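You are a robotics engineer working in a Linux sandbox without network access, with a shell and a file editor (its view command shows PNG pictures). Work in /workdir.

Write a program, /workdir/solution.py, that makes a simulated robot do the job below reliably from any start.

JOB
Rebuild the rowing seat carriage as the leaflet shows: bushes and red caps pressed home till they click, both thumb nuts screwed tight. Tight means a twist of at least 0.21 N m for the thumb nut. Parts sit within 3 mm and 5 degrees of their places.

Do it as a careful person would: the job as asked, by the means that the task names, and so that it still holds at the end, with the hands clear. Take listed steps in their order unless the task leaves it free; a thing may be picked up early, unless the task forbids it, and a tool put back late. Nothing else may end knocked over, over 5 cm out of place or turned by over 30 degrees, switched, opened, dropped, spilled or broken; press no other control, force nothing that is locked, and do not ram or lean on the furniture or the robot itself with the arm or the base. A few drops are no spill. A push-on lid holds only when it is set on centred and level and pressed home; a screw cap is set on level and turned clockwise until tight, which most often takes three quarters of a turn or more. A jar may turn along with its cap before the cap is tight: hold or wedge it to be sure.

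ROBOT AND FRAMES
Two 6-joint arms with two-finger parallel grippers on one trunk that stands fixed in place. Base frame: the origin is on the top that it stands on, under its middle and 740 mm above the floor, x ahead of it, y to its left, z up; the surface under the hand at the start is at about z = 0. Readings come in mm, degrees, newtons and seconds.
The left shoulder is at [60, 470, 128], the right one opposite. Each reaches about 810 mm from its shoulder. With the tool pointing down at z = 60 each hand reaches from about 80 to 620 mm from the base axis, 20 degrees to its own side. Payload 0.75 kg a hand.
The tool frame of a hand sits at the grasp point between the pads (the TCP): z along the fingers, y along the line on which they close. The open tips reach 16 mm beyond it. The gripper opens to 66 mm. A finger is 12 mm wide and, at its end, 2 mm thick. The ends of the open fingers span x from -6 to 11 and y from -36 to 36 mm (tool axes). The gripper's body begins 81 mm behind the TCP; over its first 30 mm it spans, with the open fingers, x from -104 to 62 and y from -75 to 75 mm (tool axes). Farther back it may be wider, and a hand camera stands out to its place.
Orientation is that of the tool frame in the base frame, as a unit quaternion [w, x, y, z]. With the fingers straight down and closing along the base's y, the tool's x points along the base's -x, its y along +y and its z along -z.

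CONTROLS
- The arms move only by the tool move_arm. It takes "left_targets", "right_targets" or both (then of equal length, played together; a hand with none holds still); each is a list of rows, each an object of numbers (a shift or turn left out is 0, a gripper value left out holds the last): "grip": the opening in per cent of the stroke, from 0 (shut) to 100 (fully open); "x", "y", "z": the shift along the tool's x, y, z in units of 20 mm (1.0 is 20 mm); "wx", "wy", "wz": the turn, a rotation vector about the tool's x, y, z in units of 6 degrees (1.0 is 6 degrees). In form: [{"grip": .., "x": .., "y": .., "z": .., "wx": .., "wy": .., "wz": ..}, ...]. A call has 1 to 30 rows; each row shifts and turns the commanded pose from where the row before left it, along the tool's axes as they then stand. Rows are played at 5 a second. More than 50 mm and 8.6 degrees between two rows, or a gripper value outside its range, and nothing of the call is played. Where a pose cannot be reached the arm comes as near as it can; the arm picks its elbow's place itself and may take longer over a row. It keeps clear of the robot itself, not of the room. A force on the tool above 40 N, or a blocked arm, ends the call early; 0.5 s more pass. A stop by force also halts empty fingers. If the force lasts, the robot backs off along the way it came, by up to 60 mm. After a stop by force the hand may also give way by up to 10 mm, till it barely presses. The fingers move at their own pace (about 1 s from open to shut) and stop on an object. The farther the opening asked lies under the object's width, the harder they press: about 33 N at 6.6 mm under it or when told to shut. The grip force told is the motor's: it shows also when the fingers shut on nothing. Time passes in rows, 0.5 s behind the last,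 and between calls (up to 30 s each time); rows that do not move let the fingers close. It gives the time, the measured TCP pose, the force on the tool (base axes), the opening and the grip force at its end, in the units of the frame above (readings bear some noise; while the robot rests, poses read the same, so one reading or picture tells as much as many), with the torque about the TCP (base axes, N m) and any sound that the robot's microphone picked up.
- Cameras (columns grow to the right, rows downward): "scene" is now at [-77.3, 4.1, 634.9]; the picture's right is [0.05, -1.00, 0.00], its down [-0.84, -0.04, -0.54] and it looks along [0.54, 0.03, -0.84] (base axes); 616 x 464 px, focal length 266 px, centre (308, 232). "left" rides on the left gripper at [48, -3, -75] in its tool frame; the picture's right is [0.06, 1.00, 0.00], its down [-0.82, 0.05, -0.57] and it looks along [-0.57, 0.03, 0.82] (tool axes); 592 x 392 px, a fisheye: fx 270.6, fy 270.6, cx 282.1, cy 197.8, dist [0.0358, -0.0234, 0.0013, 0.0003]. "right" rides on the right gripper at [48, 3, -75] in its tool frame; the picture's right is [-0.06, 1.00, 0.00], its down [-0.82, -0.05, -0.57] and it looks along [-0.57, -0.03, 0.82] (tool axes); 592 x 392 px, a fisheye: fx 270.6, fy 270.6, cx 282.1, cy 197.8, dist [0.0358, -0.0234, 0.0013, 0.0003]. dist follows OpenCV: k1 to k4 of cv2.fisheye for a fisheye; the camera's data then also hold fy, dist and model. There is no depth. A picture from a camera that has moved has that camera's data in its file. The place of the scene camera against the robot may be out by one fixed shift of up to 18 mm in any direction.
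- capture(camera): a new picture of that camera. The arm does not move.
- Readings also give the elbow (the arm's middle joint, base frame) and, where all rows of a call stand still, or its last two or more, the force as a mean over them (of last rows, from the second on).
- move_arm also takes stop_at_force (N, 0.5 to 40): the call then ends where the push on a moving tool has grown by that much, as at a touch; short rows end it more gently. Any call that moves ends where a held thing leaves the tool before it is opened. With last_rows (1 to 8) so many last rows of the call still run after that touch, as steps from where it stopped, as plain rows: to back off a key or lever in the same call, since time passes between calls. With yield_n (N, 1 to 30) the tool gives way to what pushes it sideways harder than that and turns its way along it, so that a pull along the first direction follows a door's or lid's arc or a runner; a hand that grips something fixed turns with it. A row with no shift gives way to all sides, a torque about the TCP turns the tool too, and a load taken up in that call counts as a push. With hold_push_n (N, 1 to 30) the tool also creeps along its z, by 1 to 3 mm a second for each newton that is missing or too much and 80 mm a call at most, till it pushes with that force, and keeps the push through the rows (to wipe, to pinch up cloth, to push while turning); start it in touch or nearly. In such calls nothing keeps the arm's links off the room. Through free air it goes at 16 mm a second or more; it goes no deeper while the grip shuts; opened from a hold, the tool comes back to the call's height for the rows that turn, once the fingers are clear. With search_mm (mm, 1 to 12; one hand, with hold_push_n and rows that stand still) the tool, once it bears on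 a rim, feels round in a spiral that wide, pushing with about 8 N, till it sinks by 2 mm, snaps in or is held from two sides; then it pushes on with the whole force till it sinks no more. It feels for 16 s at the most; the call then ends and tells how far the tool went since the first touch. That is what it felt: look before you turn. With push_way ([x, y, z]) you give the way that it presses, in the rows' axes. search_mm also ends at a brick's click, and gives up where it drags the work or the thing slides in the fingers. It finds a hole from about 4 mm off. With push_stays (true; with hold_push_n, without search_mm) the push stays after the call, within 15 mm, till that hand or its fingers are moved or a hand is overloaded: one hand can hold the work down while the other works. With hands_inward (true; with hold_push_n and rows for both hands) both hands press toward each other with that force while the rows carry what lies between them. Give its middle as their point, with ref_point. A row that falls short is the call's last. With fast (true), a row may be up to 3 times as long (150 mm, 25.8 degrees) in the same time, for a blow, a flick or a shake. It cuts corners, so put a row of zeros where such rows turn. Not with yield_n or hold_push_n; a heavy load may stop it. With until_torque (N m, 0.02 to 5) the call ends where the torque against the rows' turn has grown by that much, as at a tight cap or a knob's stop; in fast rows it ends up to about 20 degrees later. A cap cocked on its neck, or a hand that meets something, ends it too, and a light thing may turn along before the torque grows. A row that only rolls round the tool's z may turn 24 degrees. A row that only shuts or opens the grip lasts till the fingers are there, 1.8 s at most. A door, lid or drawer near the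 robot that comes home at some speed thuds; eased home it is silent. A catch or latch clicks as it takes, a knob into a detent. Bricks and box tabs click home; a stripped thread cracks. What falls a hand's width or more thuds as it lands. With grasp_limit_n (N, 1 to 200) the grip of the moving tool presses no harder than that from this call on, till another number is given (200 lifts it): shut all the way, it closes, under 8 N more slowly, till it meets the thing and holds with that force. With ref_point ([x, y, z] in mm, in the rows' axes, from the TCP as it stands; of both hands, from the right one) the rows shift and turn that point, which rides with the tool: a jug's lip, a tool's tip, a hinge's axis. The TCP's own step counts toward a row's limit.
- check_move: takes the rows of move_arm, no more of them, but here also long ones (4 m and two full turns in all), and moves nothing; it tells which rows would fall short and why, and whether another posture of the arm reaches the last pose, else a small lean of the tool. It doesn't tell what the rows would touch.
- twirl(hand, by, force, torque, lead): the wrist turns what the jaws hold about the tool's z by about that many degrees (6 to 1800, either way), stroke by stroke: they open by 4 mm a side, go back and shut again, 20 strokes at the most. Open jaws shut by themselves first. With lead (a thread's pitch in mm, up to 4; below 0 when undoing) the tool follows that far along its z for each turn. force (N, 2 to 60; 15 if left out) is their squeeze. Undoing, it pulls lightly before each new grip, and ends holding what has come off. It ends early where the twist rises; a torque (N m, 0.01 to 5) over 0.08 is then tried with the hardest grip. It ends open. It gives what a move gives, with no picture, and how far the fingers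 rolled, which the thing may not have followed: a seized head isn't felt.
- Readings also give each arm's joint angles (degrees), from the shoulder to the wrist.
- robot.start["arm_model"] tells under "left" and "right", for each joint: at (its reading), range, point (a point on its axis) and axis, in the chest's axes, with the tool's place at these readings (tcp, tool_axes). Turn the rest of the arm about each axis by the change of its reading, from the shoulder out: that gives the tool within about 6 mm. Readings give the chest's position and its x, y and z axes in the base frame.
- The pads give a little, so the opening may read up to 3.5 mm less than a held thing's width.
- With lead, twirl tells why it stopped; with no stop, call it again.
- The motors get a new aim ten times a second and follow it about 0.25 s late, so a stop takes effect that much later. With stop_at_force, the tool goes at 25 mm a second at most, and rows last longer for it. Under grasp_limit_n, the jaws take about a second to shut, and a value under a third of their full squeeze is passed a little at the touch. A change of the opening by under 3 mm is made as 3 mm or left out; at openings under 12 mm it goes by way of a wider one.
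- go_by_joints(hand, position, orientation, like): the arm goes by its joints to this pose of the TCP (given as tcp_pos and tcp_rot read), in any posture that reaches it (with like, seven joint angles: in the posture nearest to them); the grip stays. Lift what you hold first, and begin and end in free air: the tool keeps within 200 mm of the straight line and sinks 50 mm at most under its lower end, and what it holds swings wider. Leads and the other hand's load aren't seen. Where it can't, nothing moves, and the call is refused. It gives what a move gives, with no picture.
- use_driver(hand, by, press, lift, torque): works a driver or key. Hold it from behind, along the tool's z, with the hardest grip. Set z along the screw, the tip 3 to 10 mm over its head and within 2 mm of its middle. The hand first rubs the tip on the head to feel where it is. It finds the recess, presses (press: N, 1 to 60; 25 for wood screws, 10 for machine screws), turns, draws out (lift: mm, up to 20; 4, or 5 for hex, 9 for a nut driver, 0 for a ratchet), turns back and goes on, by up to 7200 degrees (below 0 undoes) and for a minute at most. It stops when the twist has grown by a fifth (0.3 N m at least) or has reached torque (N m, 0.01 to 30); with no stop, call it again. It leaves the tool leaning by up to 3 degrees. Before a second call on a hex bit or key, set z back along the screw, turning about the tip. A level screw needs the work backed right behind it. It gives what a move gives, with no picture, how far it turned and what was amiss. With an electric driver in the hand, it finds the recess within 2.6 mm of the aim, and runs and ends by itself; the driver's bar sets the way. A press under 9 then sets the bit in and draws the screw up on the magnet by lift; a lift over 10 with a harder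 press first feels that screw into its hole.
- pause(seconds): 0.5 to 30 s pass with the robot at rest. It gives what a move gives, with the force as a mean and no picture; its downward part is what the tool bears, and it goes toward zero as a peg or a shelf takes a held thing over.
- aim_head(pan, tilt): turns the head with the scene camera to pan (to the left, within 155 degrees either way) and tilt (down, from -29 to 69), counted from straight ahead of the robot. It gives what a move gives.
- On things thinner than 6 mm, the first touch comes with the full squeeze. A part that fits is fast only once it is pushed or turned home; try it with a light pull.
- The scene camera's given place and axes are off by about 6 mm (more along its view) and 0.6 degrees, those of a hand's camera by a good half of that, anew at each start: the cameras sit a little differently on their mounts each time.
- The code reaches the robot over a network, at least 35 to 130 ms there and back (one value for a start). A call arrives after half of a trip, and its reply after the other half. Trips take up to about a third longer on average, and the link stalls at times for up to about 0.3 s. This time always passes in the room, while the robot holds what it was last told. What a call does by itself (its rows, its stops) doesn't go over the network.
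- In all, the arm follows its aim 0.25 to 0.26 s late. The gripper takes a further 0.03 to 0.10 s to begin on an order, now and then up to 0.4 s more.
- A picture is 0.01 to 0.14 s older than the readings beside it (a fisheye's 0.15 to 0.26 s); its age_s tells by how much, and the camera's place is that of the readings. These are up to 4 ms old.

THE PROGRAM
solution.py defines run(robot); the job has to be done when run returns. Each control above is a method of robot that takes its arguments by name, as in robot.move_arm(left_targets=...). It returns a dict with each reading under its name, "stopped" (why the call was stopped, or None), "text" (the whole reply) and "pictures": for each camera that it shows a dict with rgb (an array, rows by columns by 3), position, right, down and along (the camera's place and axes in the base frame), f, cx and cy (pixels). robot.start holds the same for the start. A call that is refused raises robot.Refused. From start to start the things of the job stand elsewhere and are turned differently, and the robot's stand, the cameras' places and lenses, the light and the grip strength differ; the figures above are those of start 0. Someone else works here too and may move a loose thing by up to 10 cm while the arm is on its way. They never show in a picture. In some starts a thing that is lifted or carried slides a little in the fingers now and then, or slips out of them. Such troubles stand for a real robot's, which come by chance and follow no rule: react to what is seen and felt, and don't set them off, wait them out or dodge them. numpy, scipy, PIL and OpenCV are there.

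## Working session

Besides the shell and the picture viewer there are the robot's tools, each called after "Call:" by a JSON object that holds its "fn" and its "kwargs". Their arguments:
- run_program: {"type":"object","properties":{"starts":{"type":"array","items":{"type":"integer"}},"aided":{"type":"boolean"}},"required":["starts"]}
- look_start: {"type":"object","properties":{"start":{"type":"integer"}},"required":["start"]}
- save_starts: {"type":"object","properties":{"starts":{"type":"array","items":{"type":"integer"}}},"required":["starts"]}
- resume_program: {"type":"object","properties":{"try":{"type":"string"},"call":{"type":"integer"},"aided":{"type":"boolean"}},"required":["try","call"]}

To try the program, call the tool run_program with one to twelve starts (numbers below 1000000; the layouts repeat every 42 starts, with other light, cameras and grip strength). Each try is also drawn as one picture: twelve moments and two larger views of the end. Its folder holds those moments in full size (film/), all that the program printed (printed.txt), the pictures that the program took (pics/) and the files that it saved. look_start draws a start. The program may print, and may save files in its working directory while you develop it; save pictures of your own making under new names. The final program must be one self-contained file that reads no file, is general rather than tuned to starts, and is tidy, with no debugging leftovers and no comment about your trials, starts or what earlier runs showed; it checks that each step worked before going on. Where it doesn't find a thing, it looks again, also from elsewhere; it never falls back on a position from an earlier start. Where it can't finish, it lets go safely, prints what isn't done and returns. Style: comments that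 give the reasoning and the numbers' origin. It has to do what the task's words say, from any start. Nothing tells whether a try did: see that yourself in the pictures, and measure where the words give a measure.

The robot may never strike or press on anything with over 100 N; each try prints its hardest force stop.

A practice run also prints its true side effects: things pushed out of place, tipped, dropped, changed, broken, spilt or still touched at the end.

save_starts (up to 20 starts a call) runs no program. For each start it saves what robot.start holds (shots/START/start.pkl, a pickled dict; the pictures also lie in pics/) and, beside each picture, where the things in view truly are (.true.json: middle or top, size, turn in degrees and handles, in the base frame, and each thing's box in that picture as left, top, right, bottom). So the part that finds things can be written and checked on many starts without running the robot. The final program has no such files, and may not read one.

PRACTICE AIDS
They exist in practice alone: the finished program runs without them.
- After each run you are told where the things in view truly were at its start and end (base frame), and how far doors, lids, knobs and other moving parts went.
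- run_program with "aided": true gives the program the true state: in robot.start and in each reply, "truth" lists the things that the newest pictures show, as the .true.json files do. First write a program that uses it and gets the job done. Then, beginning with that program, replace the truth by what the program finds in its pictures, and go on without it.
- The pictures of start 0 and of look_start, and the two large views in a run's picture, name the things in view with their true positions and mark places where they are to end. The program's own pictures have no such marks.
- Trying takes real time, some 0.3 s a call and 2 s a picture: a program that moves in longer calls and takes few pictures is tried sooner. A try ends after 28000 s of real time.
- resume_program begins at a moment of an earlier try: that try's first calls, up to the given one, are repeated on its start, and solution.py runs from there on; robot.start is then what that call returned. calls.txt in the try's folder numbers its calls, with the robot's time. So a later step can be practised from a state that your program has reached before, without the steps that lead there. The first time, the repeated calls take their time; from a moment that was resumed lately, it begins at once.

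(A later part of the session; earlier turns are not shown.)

```bash
cd /workdir; cat src/60_hand*
```

```text
# ------------------------------------------------------------------ handling

class Hand(Arm):
    """An arm that keeps clear of the room while it looks, takes and puts down."""

    MARGIN = 18.0       # kept from everything on the way; fast moves stray by about 10 mm
    TOUCH = 8.0         # the force that tells a touch from the joints' friction
    TILTS = -40, 48     # with the fingertips on the table, a greater tilt brings a camera down on it

    def __init__(self, robot, hand, room):
        super().__init__(robot, hand, room.belief)
        self.room = room
        self.origin = None      # the tool pose at which the held part was taken,
        self.as_taken = None    # and the part's pose in the tool's axes just then
        # High over its own side of the table, out of the way of the scene camera and the other arm.
        self.home = self.chain.angles(pose(self.chain.shoulder * [1, 1, 0] + [170, 0, 330], leaning(0)))

    @property
    def carried(self):
        """The held part, in the base's axes."""
        return Part(self.load.kind, self.tool() @ self.load.place)

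    def shape(self, opening):
        points = gripper_points(round(opening))
        return points if self.load is None else np.vstack([points, carry(self.load.place, self.load.kind.hull)])

    def gap(self, angles, points, floor=0.0):
        """How near these tool points, or the forearm's underside, come to anything."""
        elbow, wrist, _ = self.chain.links(angles)
        points = np.vstack([carry(self.tool(angles), points), np.linspace(wrist, elbow, 10) - 35 * Z])
        return min(self.room.clearance(points).min(), points[:, 2].min() - floor)

    def nearest(self, tool, like=0.0):
        """The joint readings for a true pose, or for the nearest one within reach, without a full turn from 'like'."""
        read = tool @ invert(self.tool(self.chain.angles(tool))) @ self.chain.pose(self.chain.angles(tool))
        angles = self.solve(shifted(tool, self.chain.drawn_in(read)))
        return np.clip(like + wrap(angles - like), self.chain.low, self.chain.high)

    def route(self, goal, points):
        """Stations on the way to these joint readings: up, across as low as is safe, and down."""
        far = max(length(self.tool(goal)[:3, 3] - self.tool()[:3, 3]) / 22, abs(goal - self.angles).max() / 9)
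        times = np.linspace(0, 1, int(far) + 3)
        direct = self.angles + times[:, None] * (goal - self.angles)
        # On a long way the empty hand passes over the tallest part, since any of them may have been moved.
        floor = SEAT_ROLLER.height if self.load is None and len(times) > 6 else 0

        def station(index, lift, pull):
            tool, t = self.tool(direct[index]), times[index]
            inward = unit((self.chain.shoulder - tool[:3, 3]) * [1, 1, 0])
            return self.nearest(shifted(tool, lift * Z + pull * min(4 * t, 4 - 4 * t, 1) * inward), direct[index])

        for pull in (0, 70, 140, 210):
            lifts = [next((lift for lift in range(0, 300, 15)
                           if self.gap(station(index, lift, pull), points, floor) >= self.MARGIN), None)
                     for index in range(1, len(times) - 1)]
            if None not in lifts:
                break
        else:
            raise Trouble("no free way for the arm")
        # Each height is reached a station early and left a station late, and the way never dips in between.
        lifts = np.array([0, 0, *lifts, 0, 0])
        lifts = np.maximum.reduce([lifts[:-2], lifts[1:-1], lifts[2:]])
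        lifts = np.minimum(np.maximum.accumulate(lifts), np.maximum.accumulate(lifts[::-1])[::-1])
        way = [(0, lifts[0] / 2), *enumerate(lifts), (-1, lifts[-1] / 2)]
        return [station(index, lift, pull) for index, lift in way] + [goal]

    def travel(self, goal, opening=None):
        """Go to these joint readings through free air."""
        opening = opening if self.load is None else None
        if abs(goal - self.angles).max() < 1 and abs((opening or self.width) - self.width) < 3:
            return
        points = self.shape(max(opening or 0, self.width))
        if not self.sure and self.gap(self.angles, points) > 8:
            self.jump(self.angles)
        if not self.swing(self.route(goal, points), opening=opening):
            raise Trouble(self.reading["stopped"])

    def rest(self):
        self.travel(self.home)

    def settle(self, goal, tolerance=0.6):
        """Go straight to a near pose, then set right by the wrist what the large joints have missed."""
        if not self.sure:
            self.jump(self.angles)
        aim, leans = goal, (1.0, 0.0)
        for _ in range(6):
            if not self.slide(aim, 8, leans):
                raise Trouble(self.reading["stopped"])
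            miss = carry(goal, self.focus) - carry(self.tool(), self.focus)
            say("   settle", miss, step_to(goal, self.tool())[3:])  #DEV
            high_enough = abs(miss[2]) < 3.5
            if high_enough and length(miss[:2]) < tolerance:
                return
            aim, leans = shifted(goal, -miss[2] * high_enough * Z), (self.LEAN, self.LEAN)
            tolerance += 0.2
        if length(miss) > 8:
            raise Trouble("the arm does not get where it should")

    def raised(self, tool, height):
        """The pose from which the shoulder alone brings the tool down to this one."""
        angles = self.solve(tool)
        angles[1] -= np.degrees(height / (500 * self.chain.levers(angles)[0]))
        return self.tool(angles)

    def reach(self, goal, enough, force=TOUCH):
        """Go straight toward a pose until something is touched. Gives the way left to go along the tool.

        The joints' friction can feign a touch or hold the arm short, so it goes on for as long
        as it gets any farther and more than 'enough' is left.
        """
        left = np.inf
        for _ in range(6):
            self.slide(goal, pace=5, stop_at_force=force)
            miss = carry(goal, self.focus) - carry(self.tool(), self.focus)
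            left, before = miss @ goal[:3, 2], left
            say("   reach", miss, step_to(goal, self.tool())[3:], self.reading[self.hand + "_force"], (self.reading["stopped"] or "")[:5], *[l for l in self.reading["text"].splitlines() if "heard" in l])  #DEV
            self.check_load()
            if self.clicked or left < enough or left > before - 1:
                break
        return left

    def withdraw(self, distance, way=None):
        """Back off along the fingers or, with a load, straight up."""
        tool = self.tool()
        if way is None:
            way = -tool[:3, 2] if self.load is None else Z
        if not self.slide(self.tool(self.nearest(shifted(tool, distance * way), self.angles))):
            raise Trouble(self.reading["stopped"])

    def get_clear(self):
        """Back off until there is room all round. Where the robot bars the usual way, go by the roomiest one."""
        for _ in range(4):
            points = self.shape(self.width)
            if self.gap(self.angles, points) < self.MARGIN:
                try:
                    self.withdraw(30)
                except Trouble:
                    self.withdraw(30, max(unit(spokes(8) + Z), key=lambda way: self.room.clearance(
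                        carry(shifted(self.tool(), 15 * way), points)).min()))

    def awkwardness(self, tool, points, skip=None, back=(0, 15, 40)):
        """A cost for working at this pose, from the joints' limits and the room left round the gripper."""
        line = [shifted(tool, -distance * tool[:3, 2]) for distance in back]
        angles = [self.solve(line[0], 1), self.solve(line[-1], 1)]
        slack = min(map(self.chain.slack, angles))
        barred = any(length(step_to(tool, other) * [0.4, 0.4, 0.2, 1, 1, 1]) < 28 for other in self.barred)
        if slack < 1 or barred or abs(angles[0][5] - angles[1][5]) > 90:
            return np.inf
        gap = self.room.clearance(np.array([carry(place, points) for place in line]), skip).min()
        roll = abs(angles[0][5]) / 300 + abs(angles[0][5] - self.angles[5]) / 500
        return 2 * ramp(slack, 14, 0) ** 2 + roll + (max(12 - gap, 0) / 5) ** 2

    # -------------------------------------------------------------- looking

    def look(self):
        """A picture in which the held part, too, is marked as hiding the room."""
        view = self.picture()
        if self.load is not None:
            self.see_load(view)
            view.cover(view.pixels(carry(invert(self.mount()) @ self.load.place, self.load.kind.hull)))
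        return view

    def look_from(self, tool, opening=STROKE):
        """Take a picture from this tool pose or, to be safe, from farther back along the fingers or higher up."""
        points, best = self.shape(opening), (np.inf, None)
        for shift in [*np.outer(range(0, 250, 15), -tool[:3, 2]), *np.outer(range(15, 400, 15), Z)]:
            if length(shift) < best[0]:
                angles = self.nearest(shifted(tool, shift))
                gap = self.gap(angles, points)
                # Beside something tall no height gives the full margin, and a third of it has to do.
                cost = length(shift) + 8 * max(self.MARGIN - gap, 0)
                best = (cost, angles) if gap > self.MARGIN / 3 and cost < best[0] else best
        if best[1] is not None:
            self.travel(best[1], opening)
        return self.look()

    def look_down(self, point, height, aside=0.0):
        """A picture of a point's surroundings from above. The camera sees best a little ahead of the fingers."""
        axes = leaning(heading(point - self.chain.shoulder) + aside)
        return self.look_from(pose(point + axes @ [0.2 * height, 0, -height], axes))

    def fit_load(self, view):
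        """The held part's pose in the fingers, and the share of its edges that fit.

        It can slide along the fingers and turn about their closing line.
        """
        load, pivot = self.load, pose([PAD_X, 0, TIP - 5])
        # The plate's weight also twists it in the pads, and a knob turns until two of its ribs lie on each.
        spread = np.array([1.5, 0.3, 1.5, 3 if load.kind is PLATE else 0.5, 1.3, 6 if load.kind.flutes else 0.4])
        held = invert(pivot) @ self.as_taken
        squared = Part(load.kind, nudge(pivot, step_to(load.place @ invert(held), pivot) * (spread > 1)) @ held)
        place, share = fit_part(view, self.mount(), squared, spread, pivot[:3, 3])
        # A larger slide is believed only if it fits clearly better and leaves the part between the fingertips.
        for scale, reaches in (([2, 1, 2, 1.5, 4, 1], (7, 5, 3, 2)), ([3.5, 1, 3.5, 3, 12, 1], (20, 12, 5, 3, 2))):
            if share < 0.78:
                wider = fit_part(view, self.mount(), squared, spread * scale, pivot[:3, 3], reaches)
                if wider[1] > share + 0.12 and load.kind.distance(carry(invert(wider[0]), [PAD_X, 0, TIP - 2])) < 2:
                    place, share = wider
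        return place, share

    def see_load(self, view):
        """Learn how the part sits in the fingers and, if it may have fallen before, which way up it is."""
        self.check_load()
        load = self.load
        place, share = self.fit_load(view)
        if load.kind in self.room.upset and share > 0.45 and wrong_end(view, self.mount(), load.kind, place):
            say("   wrong end in the fingers", share)  #DEV
            load.place = self.as_taken = Part(load.kind, self.as_taken).turned(180 * Y)
            place, share = self.fit_load(view)
        say("   load", load.kind.name, share, place[:3, 3], place[:3, 2] * 57.3, self.width)  #DEV
        if share > 0.45:
            load.place, load.close = place, True
        elif load.kind is PLATE and not load.close:
            raise Trouble("the side plate is not seen in the fingers")

    def see_frame(self, view):
        """Refine the belief from the outline of the frame, or of the side plate on it. True if it was seen."""
        belief, lid = self.belief, self.room.lid
        view = view.without(self.room.silhouettes(view, self.room.on_frame()))
        edges_of, strength = (PLATE.edges, any_change) if lid else (lambda _: DECK_EDGES, to_wood)

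        def place_of(state):
            return invert(self.camera(state)) @ belief.frame(state) @ (lid.place if lid else pose())

        start = search_edges(view, edges_of(place_of(belief.mean)), place_of, belief.mean, belief.cov, greyness(view))
        fit = max((fit_edges(view, edges_of, place_of, belief.mean, belief.cov, (4, 2.5, 1.5), strength, state)
                   for state in (start, belief.mean)), key=lambda fit: fit.share)
        before = invert(belief.frame()) @ self.tool()  #DEV
        keep("frame", view, eye=view.pose, result=invert(place_of(fit.state)), share=fit.share)  #DEV
        if fit.share > 0.55:
            belief.mean, belief.cov = fit.state, fit.cov
        say("   frame", self.hand, fit.share, fit.count, step_to(invert(belief.frame()) @ self.tool(), before))  #DEV
        return fit.share > 0.55

    def get_bearings(self):
        """Look at the frame from several postures, which shows the errors of the joints."""
        seen = 0
        for yaw, tilt in ((0, 0), (-45, 10), (45, 25)):
            middle = carry(self.belief.frame(), DECK * Z)
            for more in range(0, 45, 5):
                axes = leaning(heading(middle - self.chain.shoulder) + yaw, tilt + more)
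                tool = pose(middle - (150 + more) * axes[:, 2], axes)
                if self.chain.slack(self.solve(tool)) > 3:
                    break
            self.belief.loosen("frame", [0.2, 0.2, 0.1])
            seen += self.see_frame(self.look_from(tool))
        if seen < 2:
            raise Trouble(f"the {self.hand} hand's camera does not find the frame")

    # -------------------------------------------------------------- taking and putting down

    @staticmethod
    def grasp(part, yaw, tilt):
        """The tool pose that takes a round part across its axis, or the side plate by the middle of its flange."""
        kind = part.kind
        if kind is PLATE:
            axes = leaning(yaw, tilt)
            flange = [kind.half[0] - kind.thickness / 2, 0, kind.thickness + 7.5]
            return part.place @ pose(flange - axes @ [PAD_X, 0, TIP - 5], axes)
        hold = kind.holds[0 if part.lies or part.axis[2] > 0 else -1]
        depth = min((kind.height - hold) / 2, 5)
        # A part that lies is taken by its middle, unless one end is the wider.
        off_middle = (hold + depth - kind.height / 2) * (part.axis * (kind.side < 90) if part.lies else Z)
        if kind.flutes and not part.lies:
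            yaw -= (yaw - heading(part.place[:3, 0]) + 22.5) % 45 - 22.5
        axes = leaning(yaw, tilt)
        # A nut is taken on the wrist's axis, about which it will be turned.
        tool = pose(part.middle + off_middle - axes @ [0 if kind.flutes else PAD_X, 0, TIP - depth], axes)
        lowest = carry(tool, finger_corners(0, 1)[:4])[:, 2].min()
        return shifted(tool, max(part.middle[2] - kind.rise(part.axis) + 1.5 - lowest, 0) * Z)

    @staticmethod
    def above(part, tool, gap):
        """The tool drawn back along the fingers until their tips are this far above the part's top."""
        top = carry(part.place, part.kind.hull)[:, 2].max()
        return shifted(tool, (top + gap - carry(tool, TIP * Z)[2]) / tool[2, 2] * tool[:3, 2])

    @staticmethod
    def skew(kind, axis):
        """The tool's tilt at which a part stands upright that has this axis in the tool's axes."""
        tilt = heading([-axis[2], -axis[0]])
        return wrap(2 * tilt) / 2 if kind.reversible else tilt

    def grasp_cost(self, part, yaw, tilt):
        """A part taken askew has to be stood up and taken again; one taken upside down, to be laid down before that."""
        if part.kind is PLATE:
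            return abs(tilt) / 8
        skew = self.skew(part.kind, part.axis @ leaning(yaw, tilt))
        # A part that falls up to 7 degrees short of upright rights itself when it is let go.
        beyond = max(self.TILTS[0] - skew, skew - self.TILTS[1]) - 7
        if beyond < 0:
            return 3 * (abs(skew) > 6) + abs(skew) / 20 + (part.lies and tilt > 24)
        return 16 + tilt / 50 if beyond < 90 else np.inf

    def best_grasp(self, part, limit=np.inf):
        """Cost, yaw and tilt of the least awkward grasp, if it costs less than the limit."""
        if part.kind is PLATE:
            yaws = [90, -90]
        elif part.lies:
            yaws = heading(part.axis) + np.array([0, 180])
        else:
            yaws = heading(part.middle - self.chain.shoulder) + np.arange(-165, 166, 15)
        points, best = gripper_points(round(part.kind.opening)), (limit, None, None)
        for cost, *grasp in sorted((self.grasp_cost(part, yaw, tilt), yaw, tilt)
                                   for yaw in yaws for tilt in (0, 12, -12, 24, -24, 36, *self.TILTS)):
            if cost >= best[0]:
                break
            cost += self.awkwardness(self.grasp(part, *grasp), points, part)
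            if cost < best[0]:
                best = cost, *grasp
        return best

    def grip(self, opening):
        self.play([{"grip": float(np.clip(100 * opening / STROKE, 0, 100))}])

    def holds(self, kind):
        """Whether the fingers are as far apart as this kind of part keeps them; the pads give by up to 3.5 mm."""
        return self.width > max(kind.widths[0] - 5, 1.5) and "left the tool" not in (self.reading["stopped"] or "")

    def check_load(self):
        if self.load is not None and not self.holds(self.load.kind):
            raise Trouble(f"the {self.load.kind.name} has slipped from the fingers")

    def take(self, part, tool):
        """Close the fingers on a part from a pose close above it."""
        self.settle(self.above(part, tool, 7), 1.5)
        short = self.reach(tool, 3)
        if short < -3:
            self.settle(tool, 1.5)
        # Fingers that have come down on something beside the part may still be low enough to take it.
        above_tips = carry(part.place, part.kind.hull)[:, 2].max() - carry(self.tool(), TIP * Z)[2]
        if short > (9 if above_tips > 7 and part.kind is not PLATE else 4):
            raise Trouble(f"the fingers met something above the {part.kind.name}")
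        self.grip(0)
        say("   grip", self.width, self.reading[self.hand + "_grip_force"], self.reading[self.hand + "_force"])  #DEV
        if not self.holds(part.kind) or self.width > part.kind.widths[1] + 2:
            self.grip(part.kind.opening)
            raise Trouble(f"the fingers missed the {part.kind.name}")
        # Closing centres the part between the pads and squares it to them.
        miss = step_to(invert(self.tool()) @ tool, pose()) * [1, 0, 1, 0, 1, 0]
        self.origin, self.as_taken = tool, nudge(pose(), miss) @ invert(tool) @ part.place
        self.load = Part(part.kind, self.as_taken)

    def let_go(self):
        """Open the fingers and draw them back over the part's top."""
        part, self.load = self.carried, None
        self.grip(self.width + 11)
        self.withdraw(length(self.above(part, self.tool(), 22)[:3, 3] - self.tool()[:3, 3]))

    def setting_down(self, foot, yaw):
        """The tool pose, with this heading, in which the held part stands on a point or, if it cannot, lies there."""
        load = self.load
        tilt = self.skew(load.kind, load.axis)
        if not self.TILTS[0] - 15 < tilt < self.TILTS[1] + 15:
            tilt -= 90 * np.sign(tilt)
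        axes = leaning(yaw, np.clip(tilt, *self.TILTS))
        return pose(foot + load.kind.rise(axes @ load.axis) * Z - axes @ load.middle, axes)

    def as_left(self, tool):
        """The held part as it will rest when it is let go at this tool pose."""
        part = Part(self.load.kind, tool @ self.load.place)
        part.ends_known = part.lies     # the ends of one that stands are easily told again
        axes = turn(Z * heading(part.axis)) @ turn(Y * part.kind.side * part.lies)
        middle = part.middle * [1, 1, 0] + part.kind.rise(axes[:, 2]) * Z
        part.place = pose(middle - axes[:, 2] * part.kind.height / 2, axes)
        return part

    def put_down(self, foot, yaw):
        self.travel(self.solve(self.setting_down(foot + 25 * Z, yaw)))
        self.look()
        if self.reach(self.setting_down(foot - 8 * Z, yaw), 10, force=5) > 16:
            raise Trouble(f"something is in the way of the {self.load.kind.name}")
        self.room.loose.append(self.as_left(self.tool()))
        self.let_go()

    def put_back(self):
        self.travel(self.nearest(shifted(self.origin, 50 * Z)))
        self.reach(shifted(self.origin, -5 * Z), 7, force=5)
        self.let_go()
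```

```bash
cd /workdir; sed -n 310,330p src/70_job.py; cat src/50_room.py; cat src/45_parts.py
```

```text
            wound = max(hand.chain.angles(tool)[5] + 30, 0) / 50 if step.kind is NUT and hand.load else 0
            return (hand.awkwardness(tool, points, step.pin, (0, 25, step.pin.top - step.seat + 20))
                    + abs(wrap(facing - inward)) / 150 + 2 * again + wound)

        return min(range(0, 360, 15), key=cost)

    def aim(self, step):
        """Bring the held part to just above its pin. Gives its turn about the pin."""
        hand, top = self.right, step.pin.top
        if step.kind is PLATE:
            # The plate hides what is under it, so the look is taken with it held off to one side.
            yaw, aside = 0, -80 * self.belief.frame()[:3, 0]
        else:
            yaw = self.best_yaw(step, lambda yaw: self.holding_at(step, step.seat, yaw), hand.width + 11, self.tried)
            aside = 0
        hand.travel(hand.nearest(shifted(self.holding_at(step, top + 22, yaw), aside)))
        self.tried.append(heading(-hand.tool()[:3, 0]))
        self.belief.loosen("frame", [0.5, 0.5, 0.3])
        if not hand.see_frame(hand.look()):
            raise Trouble("the frame is not seen where it was")
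        if step.kind is PLATE:


# ------------------------------------------------------------------ what stands where

class Part:
    """A part, its pose, and how well it last matched a picture."""

    def __init__(self, kind, place, score=1.0, close=False):
        self.kind, self.place, self.score = kind, place, score
        self.close = close          # whether a hand's camera has just seen it
        self.sure = score > 0.68    # whether it has ever matched as only real parts do
        self.ends_known = False     # whether it is certain which end is its top

    @property
    def middle(self):
        return carry(self.place, Z * self.kind.height / 2)

    @property
    def axis(self):
        return self.place[:3, 2]

    @property
    def lies(self):
        return abs(self.axis[2]) < 0.8

    @property
    def shape(self):
        return ROUGH_PLATE if self.kind is PLATE and not self.close else self.kind

    def continues(self, old):
        """Take over what is known from an earlier sight of this part."""
        self.sure |= old.sure
        if old.ends_known and abs(self.axis @ old.axis) > 0.85:
            self.place, self.ends_known = self.place if self.axis @ old.axis > 0 else self.end_for_end(), True

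    def end_for_end(self):
        """The pose of a round part that rests in the same place with its ends swapped."""
        return self.turned(180 * (Z if self.lies else self.place[:3, 0]))

    def turned(self, vector):
        """The part's pose after a turn about its middle."""
        axes = turn(vector) @ self.place[:3, :3]
        return pose(self.middle - axes[:, 2] * self.kind.height / 2, axes)

    def resting(self, axes, eye):
        """The pose in which a round part would rest with these axes, and be seen from the eye where it is seen now."""
        sight, up = self.middle - eye, self.kind.rise(axes[:, 2]) - self.kind.rise(self.axis)
        return pose(self.middle + sight * up / sight[2] - axes[:, 2] * self.kind.height / 2, axes)


class Room:
    """The loose parts, the work so far, and a map of how high anything else on the table may be."""

    LEVEL = 5.0
    CEILING = 300.0
    # The robot's own body, with the 8 mm by which it keeps clear of itself: the scene camera's mast,
    # which leans back over the table, and the feet of the arms.
    BODY = [(pose(), Post(51, 45)), (pose(), Post(38, 95)), (pose([8, 0, 0], turn(Y * -8)), Post(27, 620)),
            *((pose([60, y, 0]), foot) for y in (470, -470) for foot in (Post(110, 78), Post(52, 160)))]

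    def __init__(self, belief):
        self.belief = belief
        self.fitted = []        # Parts, in the frame's axes
        self.upset = set()      # the kinds of which a part may have fallen over
        self.unseen = np.ones(GROUND.shape[:2], bool)       # the cells where no view has shown the table
        self.clutter = np.zeros(GROUND.shape[:2], bool)     # the large patches of them: leaflets and racks
        self.clear()

    def clear(self):
        self.loose = []         # Parts, in the base's axes
        self.heights = np.full(GROUND.shape[:2], self.CEILING)
        self.field = None

    @property
    def lid(self):
        """The side plate once it is fitted, else None."""
        return next((part for part in self.fitted if part.kind is PLATE), None)

    def on_frame(self, skip=None):
        """Pose and shape of the pins and the parts that show on them, but for one pin with its stack."""
        floor = self.lid.place[2, 3] if self.lid else DECK
        things = [(pose([pin.x, pin.y, floor]), Post(pin.radius, pin.top - floor)) for pin in AXLES + THIN_PINS]
        things += [(part.place, part.kind) for part in self.fitted if part is not self.lid and part.place[2, 3] >= floor]
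        return [(self.belief.frame() @ place, shape) for place, shape in things
                if not isinstance(skip, Pin) or length(place[:2, 3] - skip[:2]) > 1]

    def things(self, skip=None):
        """Pose and shape of all that has a model, but for one loose part or one pin. Doubtful parts are left to the map."""
        frame = self.belief.frame()
        things = [*self.BODY, (frame, Box([*-TRAY_HALF, 0], [*TRAY_HALF, DECK])), *self.on_frame(skip)]
        if self.lid:
            things += [(frame, Box([*-PLATE.half, 0], [*PLATE.half, self.lid.place[2, 3]])), (frame @ self.lid.place, PLATE)]
        return things + [(part.place, part.shape) for part in self.loose if part is not skip and part.sure]

    @staticmethod
    def silhouettes(view, things):
        """For each of these things, pixels whose hull it fills. What reaches right up to the lens is left out."""
        hulls = [carry(place, shape.hull) for place, shape in things]
        return [view.project((points[:, None] + points) / 2).reshape(-1, 2) for points in hulls
                if (carry(invert(view.pose), points)[:, 2] > 30).all()]

    def carve(self, view, reach=np.inf, doubt=3):
        """Lower the map wherever this view sees the table through the air above a cell.

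        doubt is how far, in pixels, the view's aim may be off.
        """
        table = (cv2.GaussianBlur(view.table, (0, 0), 0.8) > 0.4).astype(np.uint8)
        if self.field is None:
            self.find_edges_of_table(view, table)
        # What has a model of its own is not mapped.
        for pixels in self.silhouettes(view, self.things()):
            hull = cv2.convexHull(pixels.astype(np.int32))
            cv2.fillConvexPoly(table, hull, 1)
            cv2.polylines(table, [hull], True, 1, 2 * doubt + 4)
        table = cv2.morphologyEx(table, cv2.MORPH_CLOSE, np.ones((3, 3)))
        table = cv2.erode(table * view.usable, disc(doubt))
        cells = np.nonzero((self.heights > 0) & (length(GROUND - view.pose[:3, 3]) < reach))
        points, heights = GROUND[cells], self.heights[cells]
        for level in np.arange(0, min(self.CEILING, view.pose[2, 3] - 20), self.LEVEL):
            open_cells = np.flatnonzero(heights > level)
            if len(open_cells):
                heights[open_cells[sample(table, view.project(points[open_cells] + Z * level)) > 0.5]] = level
        self.heights[cells] = heights
        if self.field is None:
            self.lean_leaflet()
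        self.find_clutter()
        layers = [np.full(self.heights.shape, 99, np.float32)]
        for level in np.arange(0, self.CEILING + 1, self.LEVEL):
            free = (self.heights <= level).astype(np.uint8)
            outside, inside = (np.minimum(cv2.distanceTransform(mask, cv2.DIST_L2, 3), 25) for mask in (free, 1 - free))
            aside = CELL * (outside - inside)
            layers.append(np.minimum(np.clip(aside, -20, 99), np.maximum(layers[-1], -self.LEVEL) + self.LEVEL))
        self.field = np.array(layers[1:])

    def find_edges_of_table(self, view, table):
        """The table stands square to the robot, against a wall, and runs on to the left. The floor is no obstacle."""
        wood = cv2.morphologyEx((sample(table, view.project(GROUND)) > 0).astype(np.uint8), cv2.MORPH_OPEN, np.ones((7, 7)))
        x, y = (np.ma.array(GROUND[..., axis], mask=wood == 0) for axis in (0, 1))
        # The arms and the leaflets hide up to two thirds of an edge.
        near, self.wall, right = (np.percentile(ends.compressed(), share)
                                  for ends, share in ((x.min(0), 20), (x.max(0), 85), (y.min(1), 20)))
        self.top = (x.data > near + 20) & (x.data < self.wall - 20) & (y.data > right + 20)
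        self.heights[~self.top] = 0

    def lean_leaflet(self):
        """The leaflet behind the frame leans back by 30 degrees, which no view from the front can show."""
        offset = GROUND - self.belief.frame()[:3, 3]
        tall = (self.heights > 100) & (offset[..., 0] > TRAY_HALF[0]) & (abs(offset[..., 1]) < 300)
        self.heights[tall] = np.minimum(self.heights, 5 + 2 * CELL * np.cumsum(tall, 0))[tall]

    def find_clutter(self):
        """The largest part with its shadow covers some 8000 square mm of the table; the other job's rack, twice that."""
        self.unseen &= (self.heights > 0) | ~self.top
        solid = cv2.morphologyEx((self.unseen & self.top).astype(np.uint8), cv2.MORPH_OPEN, disc(3))
        _, labels, sizes, _ = cv2.connectedComponentsWithStats(solid)
        self.clutter = (sizes[labels, cv2.CC_STAT_AREA] * CELL ** 2 > 10000) & (solid > 0)

    def clearance(self, points, skip=None):
        """Distance of each point from everything but the table, up to 40 mm."""
        levels = np.clip(points[..., 2] // self.LEVEL, 0, len(self.field) - 1).astype(int)
        above = np.maximum(points[..., 2] - self.CEILING, 0)
        least = np.minimum(self.field[(levels, *cells_of(points))] + above, 40)
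        # What lies to the left of the map is unknown, and is treated like the wall.
        least = np.minimum(least, ([self.wall, GROUND[0, -1, 1]] - points[..., :2]).min(-1))
        low, high = points.reshape(-1, 3).min(0) - 40, points.reshape(-1, 3).max(0) + 40
        for place, shape in self.things(skip):
            hull = carry(place, shape.hull)
            if (hull.max(0) > low).all() and (hull.min(0) < high).all():
                least = np.minimum(least, shape.distance(carry(invert(place), points)))
        return least

    def on_table(self, points):
        """Whether points lie well within the table's edge, and not in the clutter."""
        return (self.top & IN_REACH & ~self.clutter)[cells_of(points)]

    def spare(self, kind):
        return (1 if kind is PLATE else 2) - sum(part.kind is kind for part in self.fitted)

    def find_parts(self, view, reach):
        """The loose round parts that this view shows within reach of the camera."""
        eye = view.pose[:3, 3]
        ground = GROUND[(length(GROUND - eye) < reach) & IN_REACH]
        offset = abs(carry(invert(self.belief.frame()), ground)[:, :2])
        on_tray = (offset < TRAY_HALF - 2).all(1)
        ground[on_tray, 2] = DECK
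        if self.lid:
            ground[(offset < PLATE.half).all(1), 2] = self.lid.place[2, 3] + PLATE.thickness
        view = view.without(self.silhouettes(view, self.on_frame()))
        found = []
        for kind in filter(self.spare, KINDS):
            attitudes, where = (kind.attitudes(15), ground) if kind in self.upset else ([np.eye(3)], ground[~on_tray])
            for score, place in spot(view, kind, where, attitudes):
                # A match in the clutter is most likely a drawing or belongs to the other job; a white one
                # on the frame is most likely its glare.
                glare = kind is SEAT_ROLLER and Part(kind, place).middle[2] > DECK
                score *= 0.55 if glare or self.clutter[cells_of(place[:3, 3])] else 1
                found.append(Part(kind, place, score, length(place[:3, 3] - eye) < 230))
        # Of two matches in one place, or on one spot of the picture, the better one holds.
        seen, rest = [], view.without([])
        for part in sorted(found, key=lambda part: -part.score):
            apart = all(length(part.middle[:2] - other.middle[:2]) > part.kind.radius + other.kind.radius for other in seen)
            if apart and sample(rest.usable - view.usable, view.project([part.middle]))[0] > -0.5:
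                seen.append(part)
                rest.cover(view.project(carry(part.place, part.kind.hull)), 1)
        return seen

    def notice(self, view, reach=np.inf):
        """Bring the list of loose parts up to date. A part leaves it only for a better match, or for the bare table."""
        seen = self.find_parts(view, reach)
        plates = [part for part in self.loose if part.kind is PLATE]
        known = []
        for old in (part for part in self.loose if part.kind is not PLATE):
            old.close = False
            rivals = [part for part in seen
                      if length(part.middle[:2] - old.middle[:2]) < (30 if part.kind is old.kind else 18)]
            again = next((part for part in rivals if part.kind is old.kind), None)
            around = old.middle + np.vstack([radius * spokes(8) for radius in (0.7 * old.kind.radius, old.kind.radius + 6)])
            if again:
                again.continues(old)
            elif sample(view.table, view.project(around)).mean() < 0.9 and all(part.score < old.score for part in rivals):
                known.append(old)
                seen = [part for part in seen if part not in rivals]
        self.loose = plates + seen + known


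# ------------------------------------------------------------------ the round parts

class Kind(Post):
    """A kind of round part. Its axes: origin in the middle of its underside, z up its bore.

    profile lists (radius, height) from within the bore, over the underside, up the outside and in over the top.
    holds tells how high the fingertips take it when it stands upright and, unless both ends are alike,
    upside down. side is how far its axis is off upright when it lies, flutes the depth of a knob's eight hollows.
    mark tells its ends apart: two radii, and the log ratio of their lightness on its top and on its underside.
    """

    burden = 1.0    # the factor by which its weight adds to an arm's sag

    def __init__(self, name, tint, holds, profile, side=90.0, flutes=0.0, mark=None):
        self.name, self.tint, self.holds, self.side, self.flutes, self.mark = name, tint, holds, side, flutes, mark
        self.profile = np.array(profile, float)
        super().__init__(*self.profile.max(0))
        self.outside = self.profile[self.profile[:, 1].argmin() + 1:self.profile[:, 1].argmax() + 1]
        self.reversible = len(holds) == 1
        self.widths = 2 * (self.outside[:, 0].min() + 0.8), 2 * self.radius
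        self.opening = 2 * self.radius + 12     # of the fingers that are to take it
        self.mesh = self.fluted(self.profile[:, :1], spokes(48))[..., None] * spokes(48) + self.profile[:, None, 1:] * Z
        self.round_way = np.roll(self.mesh, -1, 1) - self.mesh
        self.rims = self.mesh + self.round_way / 2
        self.normals = unit(np.cross(self.round_way[1:] + self.round_way[:-1], np.diff(self.rims, axis=0)))

    def fluted(self, radius, points):
        """A radius of the profile, less the knob's hollow in the direction of these points."""
        wave = np.sin(4 * np.arctan2(points[..., 1], points[..., 0]))
        return radius - self.flutes * wave ** 2 * (radius > 10)

    def attitudes(self, spacing):
        """The axes with which it can rest on the table: upright, upside down, and lying at headings this far apart."""
        lying = [turn(Z * yaw) @ turn(Y * self.side) for yaw in range(0, 180 if self.reversible else 360, spacing)]
        return [np.eye(3)] + [turn(Y * 180)] * (not self.reversible) + lying

    def rise(self, axis):
        """How high its middle is above the surface on which it rests with this axis."""
        return (self.profile[:, 0] * length(axis[:2]) - (self.profile[:, 1] - self.height / 2) * axis[2]).max()

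    def contains(self, points):
        """Whether points lie well within the part's material."""
        radius = self.fluted(np.interp(points[..., 2], self.outside[:, 1], self.outside[:, 0], 0, 0), points)
        off_axis, off_middle = length(points[..., :2]), abs(points[..., 2] - self.height / 2)
        return (off_axis < radius - 0.2) & (off_axis > self.profile[-1, 0] + 0.3) & (off_middle < self.height / 2 - 0.9)

    def edges(self, place):
        """The outline and the dark mouth of the bore, for a camera in which the part has this pose."""
        eye = invert(place)[:3, 3]
        facing = ((eye - self.rims[:-1]) * self.normals).sum(-1) > 0
        folds = facing[:-1] != facing[1:]
        folds[0] = facing[1]
        if self.profile[-1, 0] > 0:
            folds[-1] = facing[-2]
        found = [Edges(self.rims[1:-1][folds], unit(self.round_way[1:-1][folds]),
                       (self.normals[:-1] + self.normals[1:])[folds])]
        for i, j in np.argwhere((facing != np.roll(facing, 1, 1)) & (np.diff(self.profile[:, 1]) > 3)[:, None]):
            found.append(straight(self.mesh[i, j], self.mesh[i + 1, j],
                                  self.normals[i, j] + self.normals[i, j - 1], 2.5, 1))
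        edges = joined(found)
        toward = edges.points[:, None] + np.geomspace(1, 60, 24)[:, None] * unit(eye - edges.points)[:, None]
        return Edges(*(part[~self.contains(toward).any(1)] for part in edges))


def bored(low_bore, outside, high_bore=0.0):
    """A profile from its outside and its bores; their mouths have a chamfer of 0.8 mm."""
    top = outside[-1][1]
    mouth = [(high_bore + 0.8, top), (high_bore, top - 0.8), (high_bore, top - 2)] if high_bore else [(0, top)]
    return [(low_bore, 2), (low_bore, 0.8), (low_bore + 0.8, 0), *outside, *mouth]


def tube(outer, bore, height):
    return bored(bore, [(outer - 0.8, 0), (outer, 0.8), (outer, height - 0.8), (outer - 0.8, height)], bore)


RING = Kind("spacer ring", "black", [1.5], tube(11, 6.5, 8))
SEAT_ROLLER = Kind("seat roller", "white", [28, 28],
                   bored(6.5, [(24.2, 0), (24.8, 0.8), (23, 6), (23, 44), (24.8, 49), (24.2, 49.7)], 9.9),
                   mark=(8.3, 14, -0.5, 0.1))
BUSH = Kind("bronze bush", "bronze", [9, 8.5],
            bored(6.5, [(8.2, 0), (9, 0.8), (9, 12), (13.3, 12.01), (14, 12.7), (14, 15.3), (13.3, 16)], 6.5), side=67)
GUIDE_ROLLER = Kind("guide roller", "blue", [7], tube(16, 4.5, 22))
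SLEEVE = Kind("spacer sleeve", "black", [22], tube(8, 4.5, 40))
NUT = Kind("thumb nut", "black", [13, 1.5],
           bored(3.4, [(8, 0), (8, 8.5), (15.35, 13.4), (15.35, 23.9), (14.2, 25)]), side=66, flutes=1.43,
           mark=(5.7, 11.5, 0, 0.66))
CAP = Kind("push cap", "red", [4, 4], bored(4, [(9, 0), (9, 13.5), (6.5, 16)]), mark=(2, 5.8, 0, -0.7))
KINDS = [RING, SEAT_ROLLER, BUSH, GUIDE_ROLLER, SLEEVE, NUT, CAP]


def likeness(view, tint):
    """From 0 to 1, how much each pixel has a part's colour."""
    red, yellow, light = cv2.split(view.tones)
    warm = red + yellow
    if tint == "grey":
        return greyness(view) * ramp(light, -1.3, -0.9)
    if tint == "blue":
        return ramp(-warm, 0.55, 0.95)
    if tint == "red":
        return ramp(red, 0.2, 0.45) * ramp(red - yellow, 0.2, 0.45)
    if tint == "bronze":
        return ramp(yellow + 0.3 * np.clip(-light, 0, 1), 0.2, 0.45) * ramp(yellow - red, -0.15, 0)
    if tint == "white":
        return ramp(0.2 * light - warm, 0.1, 0.25) * ramp(light, -0.55, -0.2) * ramp(-warm, 1.0, 0.8)
    return ramp(-light - 0.6 * np.clip(warm, -0.5, 0.5), 0.35, 0.75) * ramp(abs(warm + 0.15), 0.75, 0.55)


def match(view, like, kind, middles, axis=Z):
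    """How well a part would fit the picture at each of these places: its colour within, and not without."""
    sight = middles - view.pose[:3, 3]
    # The margin is a pixel, or the change in size that 8 mm of error in range would make.
    margin = np.maximum(1.1 * length(sight) / view.focal[0], 1 + 8 * kind.radius / length(sight) / 2)[:, None, None]
    across = unit(np.cross(sight, axis + 1e-3 * X))
    ways = (spokes(14)[:, :1] * across[:, None] + spokes(14)[:, 1:2] * np.cross(across, unit(sight))[:, None])
    along = ways @ axis
    radial = ways - along[..., None] * axis
    profile = kind.outside - [0, kind.height / 2]
    extreme = profile[(length(radial)[..., None] * profile[:, 0] + along[..., None] * profile[:, 1]).argmax(-1)]
    rim = extreme[..., :1] * unit(radial) + extreme[..., 1:] * axis
    rim, ways = (np.hstack([a, (a + np.roll(a, 1, 1)) / 2]) for a in (rim, ways))
    inner, outer, around = (view.project(middles[:, None] + rim + k * margin * ways) for k in (-1, 1, 3))
    seen = sample(view.usable, inner) * sample(view.usable, outer)
    contrast = ((sample(like, inner) - sample(like, outer)) * seen).sum(1) / np.maximum(seen.sum(1), 20)
    # Parts rest on the table or the frame; their drawings in the leaflet and the things in the rack do not.
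    return contrast * np.maximum(ramp(sample(view.table, around).mean(1), 0, 0.4), middles[:, 2] > DECK)


def spot(view, kind, ground, attitudes, least=0.35):
    """Parts of this kind that rest on the ground points with one of these sets of axes, as (score, pose)."""
    like = likeness(view, kind.tint)
    rough = cv2.dilate(like * view.usable, np.ones((5, 5)))
    rises = [kind.rise(axes[:, 2]) * Z for axes in attitudes]
    probes = view.project(ground[:, None] + 0.8 * kind.height * Z + 0.7 * kind.radius * spokes(4))
    likely = sample(rough, probes).mean(1) > 0.5
    if len(attitudes) > 1:
        likely |= sample(rough, view.project(ground + rises[-1])) > 0.5
    # The leaflet, the floor and the robot are large patches of white or black; no part lies in the midst of one.
    wide = view.project(ground[:, None] + rises[0] + (kind.radius + kind.height / 2 + 8) * spokes(8))
    ground = ground[likely & (sample(like, wide).mean(1) < 0.6)]
    if not len(ground):
        return []
    scores = np.hstack([[match(view, like, kind, chunk + rise, axes[:, 2]) for axes, rise in zip(attitudes, rises)]
                        for chunk in np.array_split(ground, len(ground) // 2000 + 1)])
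    fine = np.stack(np.meshgrid(*[np.arange(-3, 3.1, 0.75)] * 2, [0]), -1).reshape(-1, 3)
    found = []
    while scores.max() > 0.5 * least and len(found) < 8:
        near = length(ground - ground[scores.max(0).argmax()]) < 1.2 * kind.radius + 8
        options = []
        for row in {0, *np.argsort(-scores[:, near].max(1))[:4]}:
            axes, middles = attitudes[row], ground[near][scores[row, near].argmax()] + rises[row] + fine
            refined = match(view, like, kind, middles, axes[:, 2])
            options.append((refined.max(), pose(middles[refined.argmax()] - axes[:, 2] * kind.height / 2, axes)))
        found.append(max(options, key=lambda option: option[0]))
        scores[:, near] = -1
    return [(score, place) for score, place in found if score > least]


def wrong_end(view, eye, kind, place):
    """Whether the end that a camera at the pose eye sees is not the one that the part's pose says it is.

    A seat roller shows its dark counterbore on top; underneath, a nut shows its steel hub and a cap its hole.
    """
    sight = unit(carry(invert(place), eye[:3, 3]) - Z * kind.height / 2)[2]
    if kind.mark is None or abs(sight) < 0.6:
        return False
    *radii, top, underside = kind.mark
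    rings = (carry(invert(eye) @ place, radius * spokes(16) + (sight > 0) * kind.height * Z) for radius in radii)
    inner, outer = (np.median(sample(view.tones[..., 2], view.pixels(ring))) for ring in rings)
    return (abs(inner - outer - top) < abs(inner - outer - underside)) != (sight > 0)


def fit_part(view, eye, part, spread, pivot=None, reaches=(7, 5, 3, 2)):
    """Refine a part's pose for a camera at the pose eye. Gives the pose and the share of its edges that fit.

    The pose is uncertain by this spread of steps, which turn about the pivot or else the part's middle.
    """
    kind, centre = part.kind, pose(part.middle if pivot is None else pivot)
    held = invert(centre) @ part.place
    mean, cov = np.zeros(6), np.diag(np.square(spread, dtype=float))
    # A knob's flutes repeat every 45 degrees, so it is tried at three turns.
    turns = [np.r_[0, 0, 0, yaw * part.axis] for yaw in ((0, -15, 15) if kind.flutes else (0,))]

    def place_of(step):
        return invert(eye) @ nudge(centre, step) @ held

    def best_from(start):
        return max((fit_edges(view, kind.edges, place_of, mean, cov, (*reaches[2:], 1.5), state=start + step)
                    for step in turns), key=merit)

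    def merit(fit):
        return fit.share - 0.01 * np.square(fit.state / (np.array(spread) + 0.1)).sum()

    fit = best_from(mean)
    if fit.share < 0.8:
        start = search_edges(view, kind.edges(place_of(mean)), place_of, mean, cov, likeness(view, kind.tint), reaches)
        fit = max(fit, best_from(start), key=merit)
    keep("part", view, eye=eye, kind=kind.name, place=part.place, spread=spread, pivot=pivot, result=eye @ place_of(fit.state), share=fit.share)  #DEV
    return eye @ place_of(fit.state), fit.share * min(fit.count / 20, 1)
```

```bash
cd /workdir; cat src/40_things.py src/47_plate.py; cat dev/t73.py; cat dev/ed.py
```

```text
# ------------------------------------------------------------------ shapes
# Each has a hull of points, and tells the signed distance of points given in its own axes.

class Box:
    def __init__(self, low, high):
        self.low, self.high = np.array(low, float), np.array(high, float)
        self.hull = np.array(list(product(*zip(self.low, self.high))))

    def distance(self, points):
        beyond = np.maximum(self.low - points, points - self.high)
        return length(np.maximum(beyond, 0)) + np.minimum(beyond.max(-1), 0)


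class Post:
    def __init__(self, radius, height):
        self.radius, self.height = radius, height
        self.hull = np.vstack([radius * spokes(10) + z * Z for z in (0, height)])

    def distance(self, points):
        beyond = np.stack([length(points[..., :2]) - self.radius, abs(points[..., 2] - self.height / 2) - self.height / 2], -1)
        return length(np.maximum(beyond, 0)) + np.minimum(beyond.max(-1), 0)


# ------------------------------------------------------------------ the frame
# Sizes were measured in close pictures. The frame's axes: origin on the table under
# its middle, x toward the side of the thick axles, y along its length.

DECK = 28.0                                     # top of the frame's plate
DECK_HALF = np.array([59.6, 95.6])              # where grey meets the tray's wood
TRAY_HALF = np.array([73.0, 109.0])
# A part whose underside is below "smooth" is 13 mm past its pin's last shoulder, and can no longer cock on it.
Pin = namedtuple("Pin", "x y radius top smooth")
AXLES = [Pin(13.5, side * 70.0, 6.0, 101.5, 74.0) for side in (1, -1)]
THIN_PINS = [Pin(-36.5, side * 36.0, 4.0, 104.5, 86.0) for side in (1, -1)]
ALL_PINS = Pin(0.0, 0.0, 0.0, 104.5, 98.0)      # the side plate goes over all four at once


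def rectangle(half, height):
    corners = np.array([[1, 1], [-1, 1], [-1, -1], [1, -1], [1, 1]]) * half
    return joined([straight([*a, height], [*b, height], [*unit(a + b), 0]) for a, b in zip(corners, corners[1:])])


DECK_EDGES = rectangle(DECK_HALF, DECK)

# The part of the table that the arms can reach, as a grid of 4 mm cells.
CELL = 4.0
CORNER = np.array([-120.0, -640.0])
GROUND = np.stack(np.meshgrid(*map(np.arange, CORNER, [760, 640], [CELL] * 2), [0.0], indexing="ij"), -1)[:, :, 0]
FROM_SHOULDER = np.hypot(GROUND[..., 0] - 60, abs(GROUND[..., 1]) - 470)
UNDER_ARMS = (FROM_SHOULDER < 112) | ((GROUND[..., 0] < 30) & (abs(GROUND[..., 1]) > 390))    # their feet and clamps
IN_REACH = (FROM_SHOULDER < 730) & (abs(GROUND[..., 1]) < 560) & ~UNDER_ARMS


def cells_of(points):
    cells = np.clip(((points[..., :2] - CORNER) / CELL).round().astype(int), 0, np.array(GROUND.shape[:2]) - 1)
    return cells[..., 0], cells[..., 1]


def greyness(view):
    return ramp(-view.tones[..., :2].sum(-1), 0.12, 0.3)


def brownness(view):
    return ramp(view.tones[..., 0], 0.04, 0.14) * ramp(view.tones[..., 1], -0.1, 0)


def best_rectangle(layers, yaws):
    """Place and yaw of the best match of (map, half size, rim only, weight) layers on the grid."""
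    offsets = np.stack(np.mgrid[-35:36, -35:36], -1) * CELL
    best = -np.inf, None, None
    for yaw in yaws:
        local, score = abs(offsets @ turn(Z * yaw)[:2, :2]), 0
        for image, half, rim, weight in layers:
            inside = (half - local).min(-1)
            kernel = ((inside > 0) & (inside < (rim or np.inf))).astype(np.float32)
            score = score + weight * cv2.filter2D(image, -1, kernel / kernel.sum(), borderType=cv2.BORDER_CONSTANT)
        cell = np.unravel_index(score.argmax(), score.shape)
        if score[cell] > best[0]:
            best = score[cell], GROUND[cell][:2], yaw
    return best


def spot_frame(view):
    """Rough place and yaw of the frame: a grey plate in a brown rim. None if there is none."""
    pixels = view.project(GROUND + Z * DECK)
    grey, brown = sample(greyness(view), pixels), sample(brownness(view), pixels)
    score, place, yaw = best_rectangle([(grey, DECK_HALF, 0, 1), (brown - grey, TRAY_HALF, 13, 1)], range(-90, 90, 6))
    return np.r_[place, yaw] if score > 1.0 else None


# ------------------------------------------------------------------ the side plate

class Plate:
    """The side plate. Its axes: origin in the middle of its underside, x toward the flange, y along its length."""

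    name, tint, flutes, mark, burden = "side plate", "grey", 0, None, 1.45
    half = np.array([59.0, 95.0])
    thickness, height, hole = 4.0, 22.0, 4.4
    widths, opening = (thickness, thickness), 17.0

    def __init__(self):
        self.boxes = [Box([*-self.half, 0], [*self.half, self.thickness]),
                      Box([self.half[0] - self.thickness, -self.half[1], 0], [*self.half, self.height])]
        sheet = np.array(list(product(np.linspace(-1, 1, 7), np.linspace(-1, 1, 11), [0]))) * [*self.half, 0]
        self.hull = np.vstack([sheet, sheet[-11:] + self.height * Z])

    def distance(self, points):
        return np.minimum(*(box.distance(points) for box in self.boxes))

    def edges(self, place):
        """The outline and the holes, for a camera in which the plate has this pose."""
        eye, ring = invert(place)[:3, 3], spokes(14)
        found = [Edges([pin.x, pin.y, self.thickness] + self.hole * ring, np.cross(Z, ring), -ring)
                 for pin in AXLES + THIN_PINS]
        for box in self.boxes:
            for start, end in combinations(box.hull, 2):
                # Of the two faces that meet in an edge of the outline, one is seen and one is not.
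                faces = np.where(start == box.high, 1, -1) * (start == end)
                if abs(faces).sum() == 2 and ((eye - start) * faces > 0).sum() == 1 and length(end - start) > 5:
                    found.append(straight(start, end, faces, 6, 3.5))
        edges = joined(found)
        hidden = np.zeros(len(edges.points), bool)
        for box in self.boxes:
            entry, leave = np.sort([(end - edges.points) / (eye - edges.points + 1e-9) for end in (box.low, box.high)], 0)
            hidden |= np.maximum(entry.max(1), 0.002) < leave.min(1)
        return Edges(*(part[~hidden] for part in edges))


PLATE = Plate()
# Seen only from afar, the plate may have its flange on either side and lean on something.
ROUGH_PLATE = Box([*-PLATE.half - 8, -10], [*PLATE.half + 8, 45])


def spot_plate(view, where):
    """Rough place and yaw of a grey sheet with wood all round it, within the cells 'where'. None if there is none."""
    pixels = view.project(GROUND + 12 * Z)
    grey = sample(likeness(view, PLATE.tint) * view.usable, pixels) * where
    wood = sample(np.maximum(view.table, brownness(view)) * view.usable, pixels)
    score, place, yaw = best_rectangle([(grey - wood, PLATE.half, 0, 1), (wood - grey, PLATE.half + 18, 16, 1)],
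                                       range(-90, 90, 6))
    return pose([*place, 9], turn(Z * yaw)) if score > 0.6 else None
import pickle,sys
from replay import *
import S
S.say=lambda *a:None; S.keep=lambda *a,**k:None
def setup(o):
    class R: start=o['start']
    b=Belief(); b.mean,b.cov=o['mean'].copy(),o['cov'].copy(); room=Room(b); h=Hand(R,'right',room)
    pic=dict(o['pic']); pic['rgb']=cv2.imdecode(pic['rgb'],-1); v=View(pic)
    h.angles=h.chain.angles(v.pose@invert(h.stated_mount)); b.forget(('right','drift'),0.0)
    # the joints' ways that best explain the kept camera pose
    h.way=min((np.array(w,float) for w in product((-1,1),repeat=6)),key=lambda w:(setattr(h,'way',w),length(step_to(h.camera(),o['kf']['eye'])*[1,1,1,3,3,3]))[1])
    b.loosen('frame',[.5,.5,.3]); v.pose=h.camera()
    v.usable=np.unpackbits(o['kf']['usable'])[:v.usable.size].reshape(v.usable.shape).astype(np.float32)
    room.fitted=[Part(s.kind,pose([s.pin.x,s.pin.y,s.seat])) for s in STEPS[:o['step']]]
    h.load=Part(STEPS[o['step']].kind,o['load']['result'])
    return h,v
def error(o,h):
    F=h.belief.frame(); e=o['true']-carry(invert(F),h.carried.middle); t=(invert(F)@h.tool())[:3,:3]
    return np.r_[(e*[1,1,0])@t[:,:2],e[2]]
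def report(name,O,E):
    E=np.array(E); print(name)
    for s in sorted({o['step'] for o in O}):
        e=E[[o['step']==s for o in O]]; print('  ',s,len(e),'mean',e.mean(0),'sd',e.std(0),'max',length(e[:,:2]).max().round(1),'minshare',e[:,3].min().round(2))
def crossing(eye,points,height): return (eye+(points-eye)*((height-eye[2])/(points[:,2:]-eye[2])))[:,:2]
def variant(h,view,strength,holes=True,gap=1,drop=True):
    belief,lid=h.belief,h.room.lid
    def edges_of(place):
        eye=invert(place)[:3,3]; p=PLATE.edges(place@lid.place); p=p._replace(points=carry(lid.place,p.points))
        free=(abs(crossing(eye,p.points,DECK))>DECK_HALF+gap).any(1)|(not drop)
        if not holes: free&=(abs(p.points[:,:2])>PLATE.half-5).any(1)
        shown=(abs(crossing(eye,DECK_EDGES.points,lid.place[2,3]))>PLATE.half+gap).any(1)&(abs(crossing(eye,DECK_EDGES.points,lid.place[2,3]+4))>PLATE.half+gap).any(1)
        return joined([Edges(*(a[free] for a in p)),Edges(*(a[shown] for a in DECK_EDGES))])
    place_of=lambda s:invert(h.camera(s))@belief.frame(s)
    start=search_edges(view,edges_of(place_of(belief.mean)),place_of,belief.mean,belief.cov,greyness(view))
    fit=max((fit_edges(view,edges_of,place_of,belief.mean,belief.cov,(4,2.5,1.5),strength,s) for s in(start,belief.mean)),key=lambda f:f.share)
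    if fit.share>.5: belief.mean,belief.cov=fit.state,fit.cov
    h.last=view,edges_of,place_of(fit.state)
    return fit.share
if __name__=='__main__':
    O=pickle.load(open('/workdir/tmp/aims_lid.pkl','rb'))
    V={'prior':lambda h,v:0,'old':lambda h,v:float(h.see_frame(v)),'union any':lambda h,v:variant(h,v,any_change),'union wood':lambda h,v:variant(h,v,to_wood),'all any':lambda h,v:variant(h,v,any_change,drop=False)}
    for name in sys.argv[1:] or V:
        E=[]
        for o in O:
            h,v=setup(o); sh=V[name](h,v); E.append(np.r_[error(o,h),sh])
        report(name,O,E)
def sub(f,a,b):
    f='/workdir/src/'+f.removesuffix('.py')+'.py' if '/' not in f else f
    s=open(f).read(); assert s.count(a)==1,(f,a,s.count(a)); open(f,'w').write(s.replace(a,b))
def between(f,a,b,new):
    f='/workdir/src/'+f.removesuffix('.py')+'.py' if '/' not in f else f
    s=open(f).read(); i=s.index(a); j=s.index(b,i) if b else len(s); open(f,'w').write(s[:i]+new+s[j:])
```

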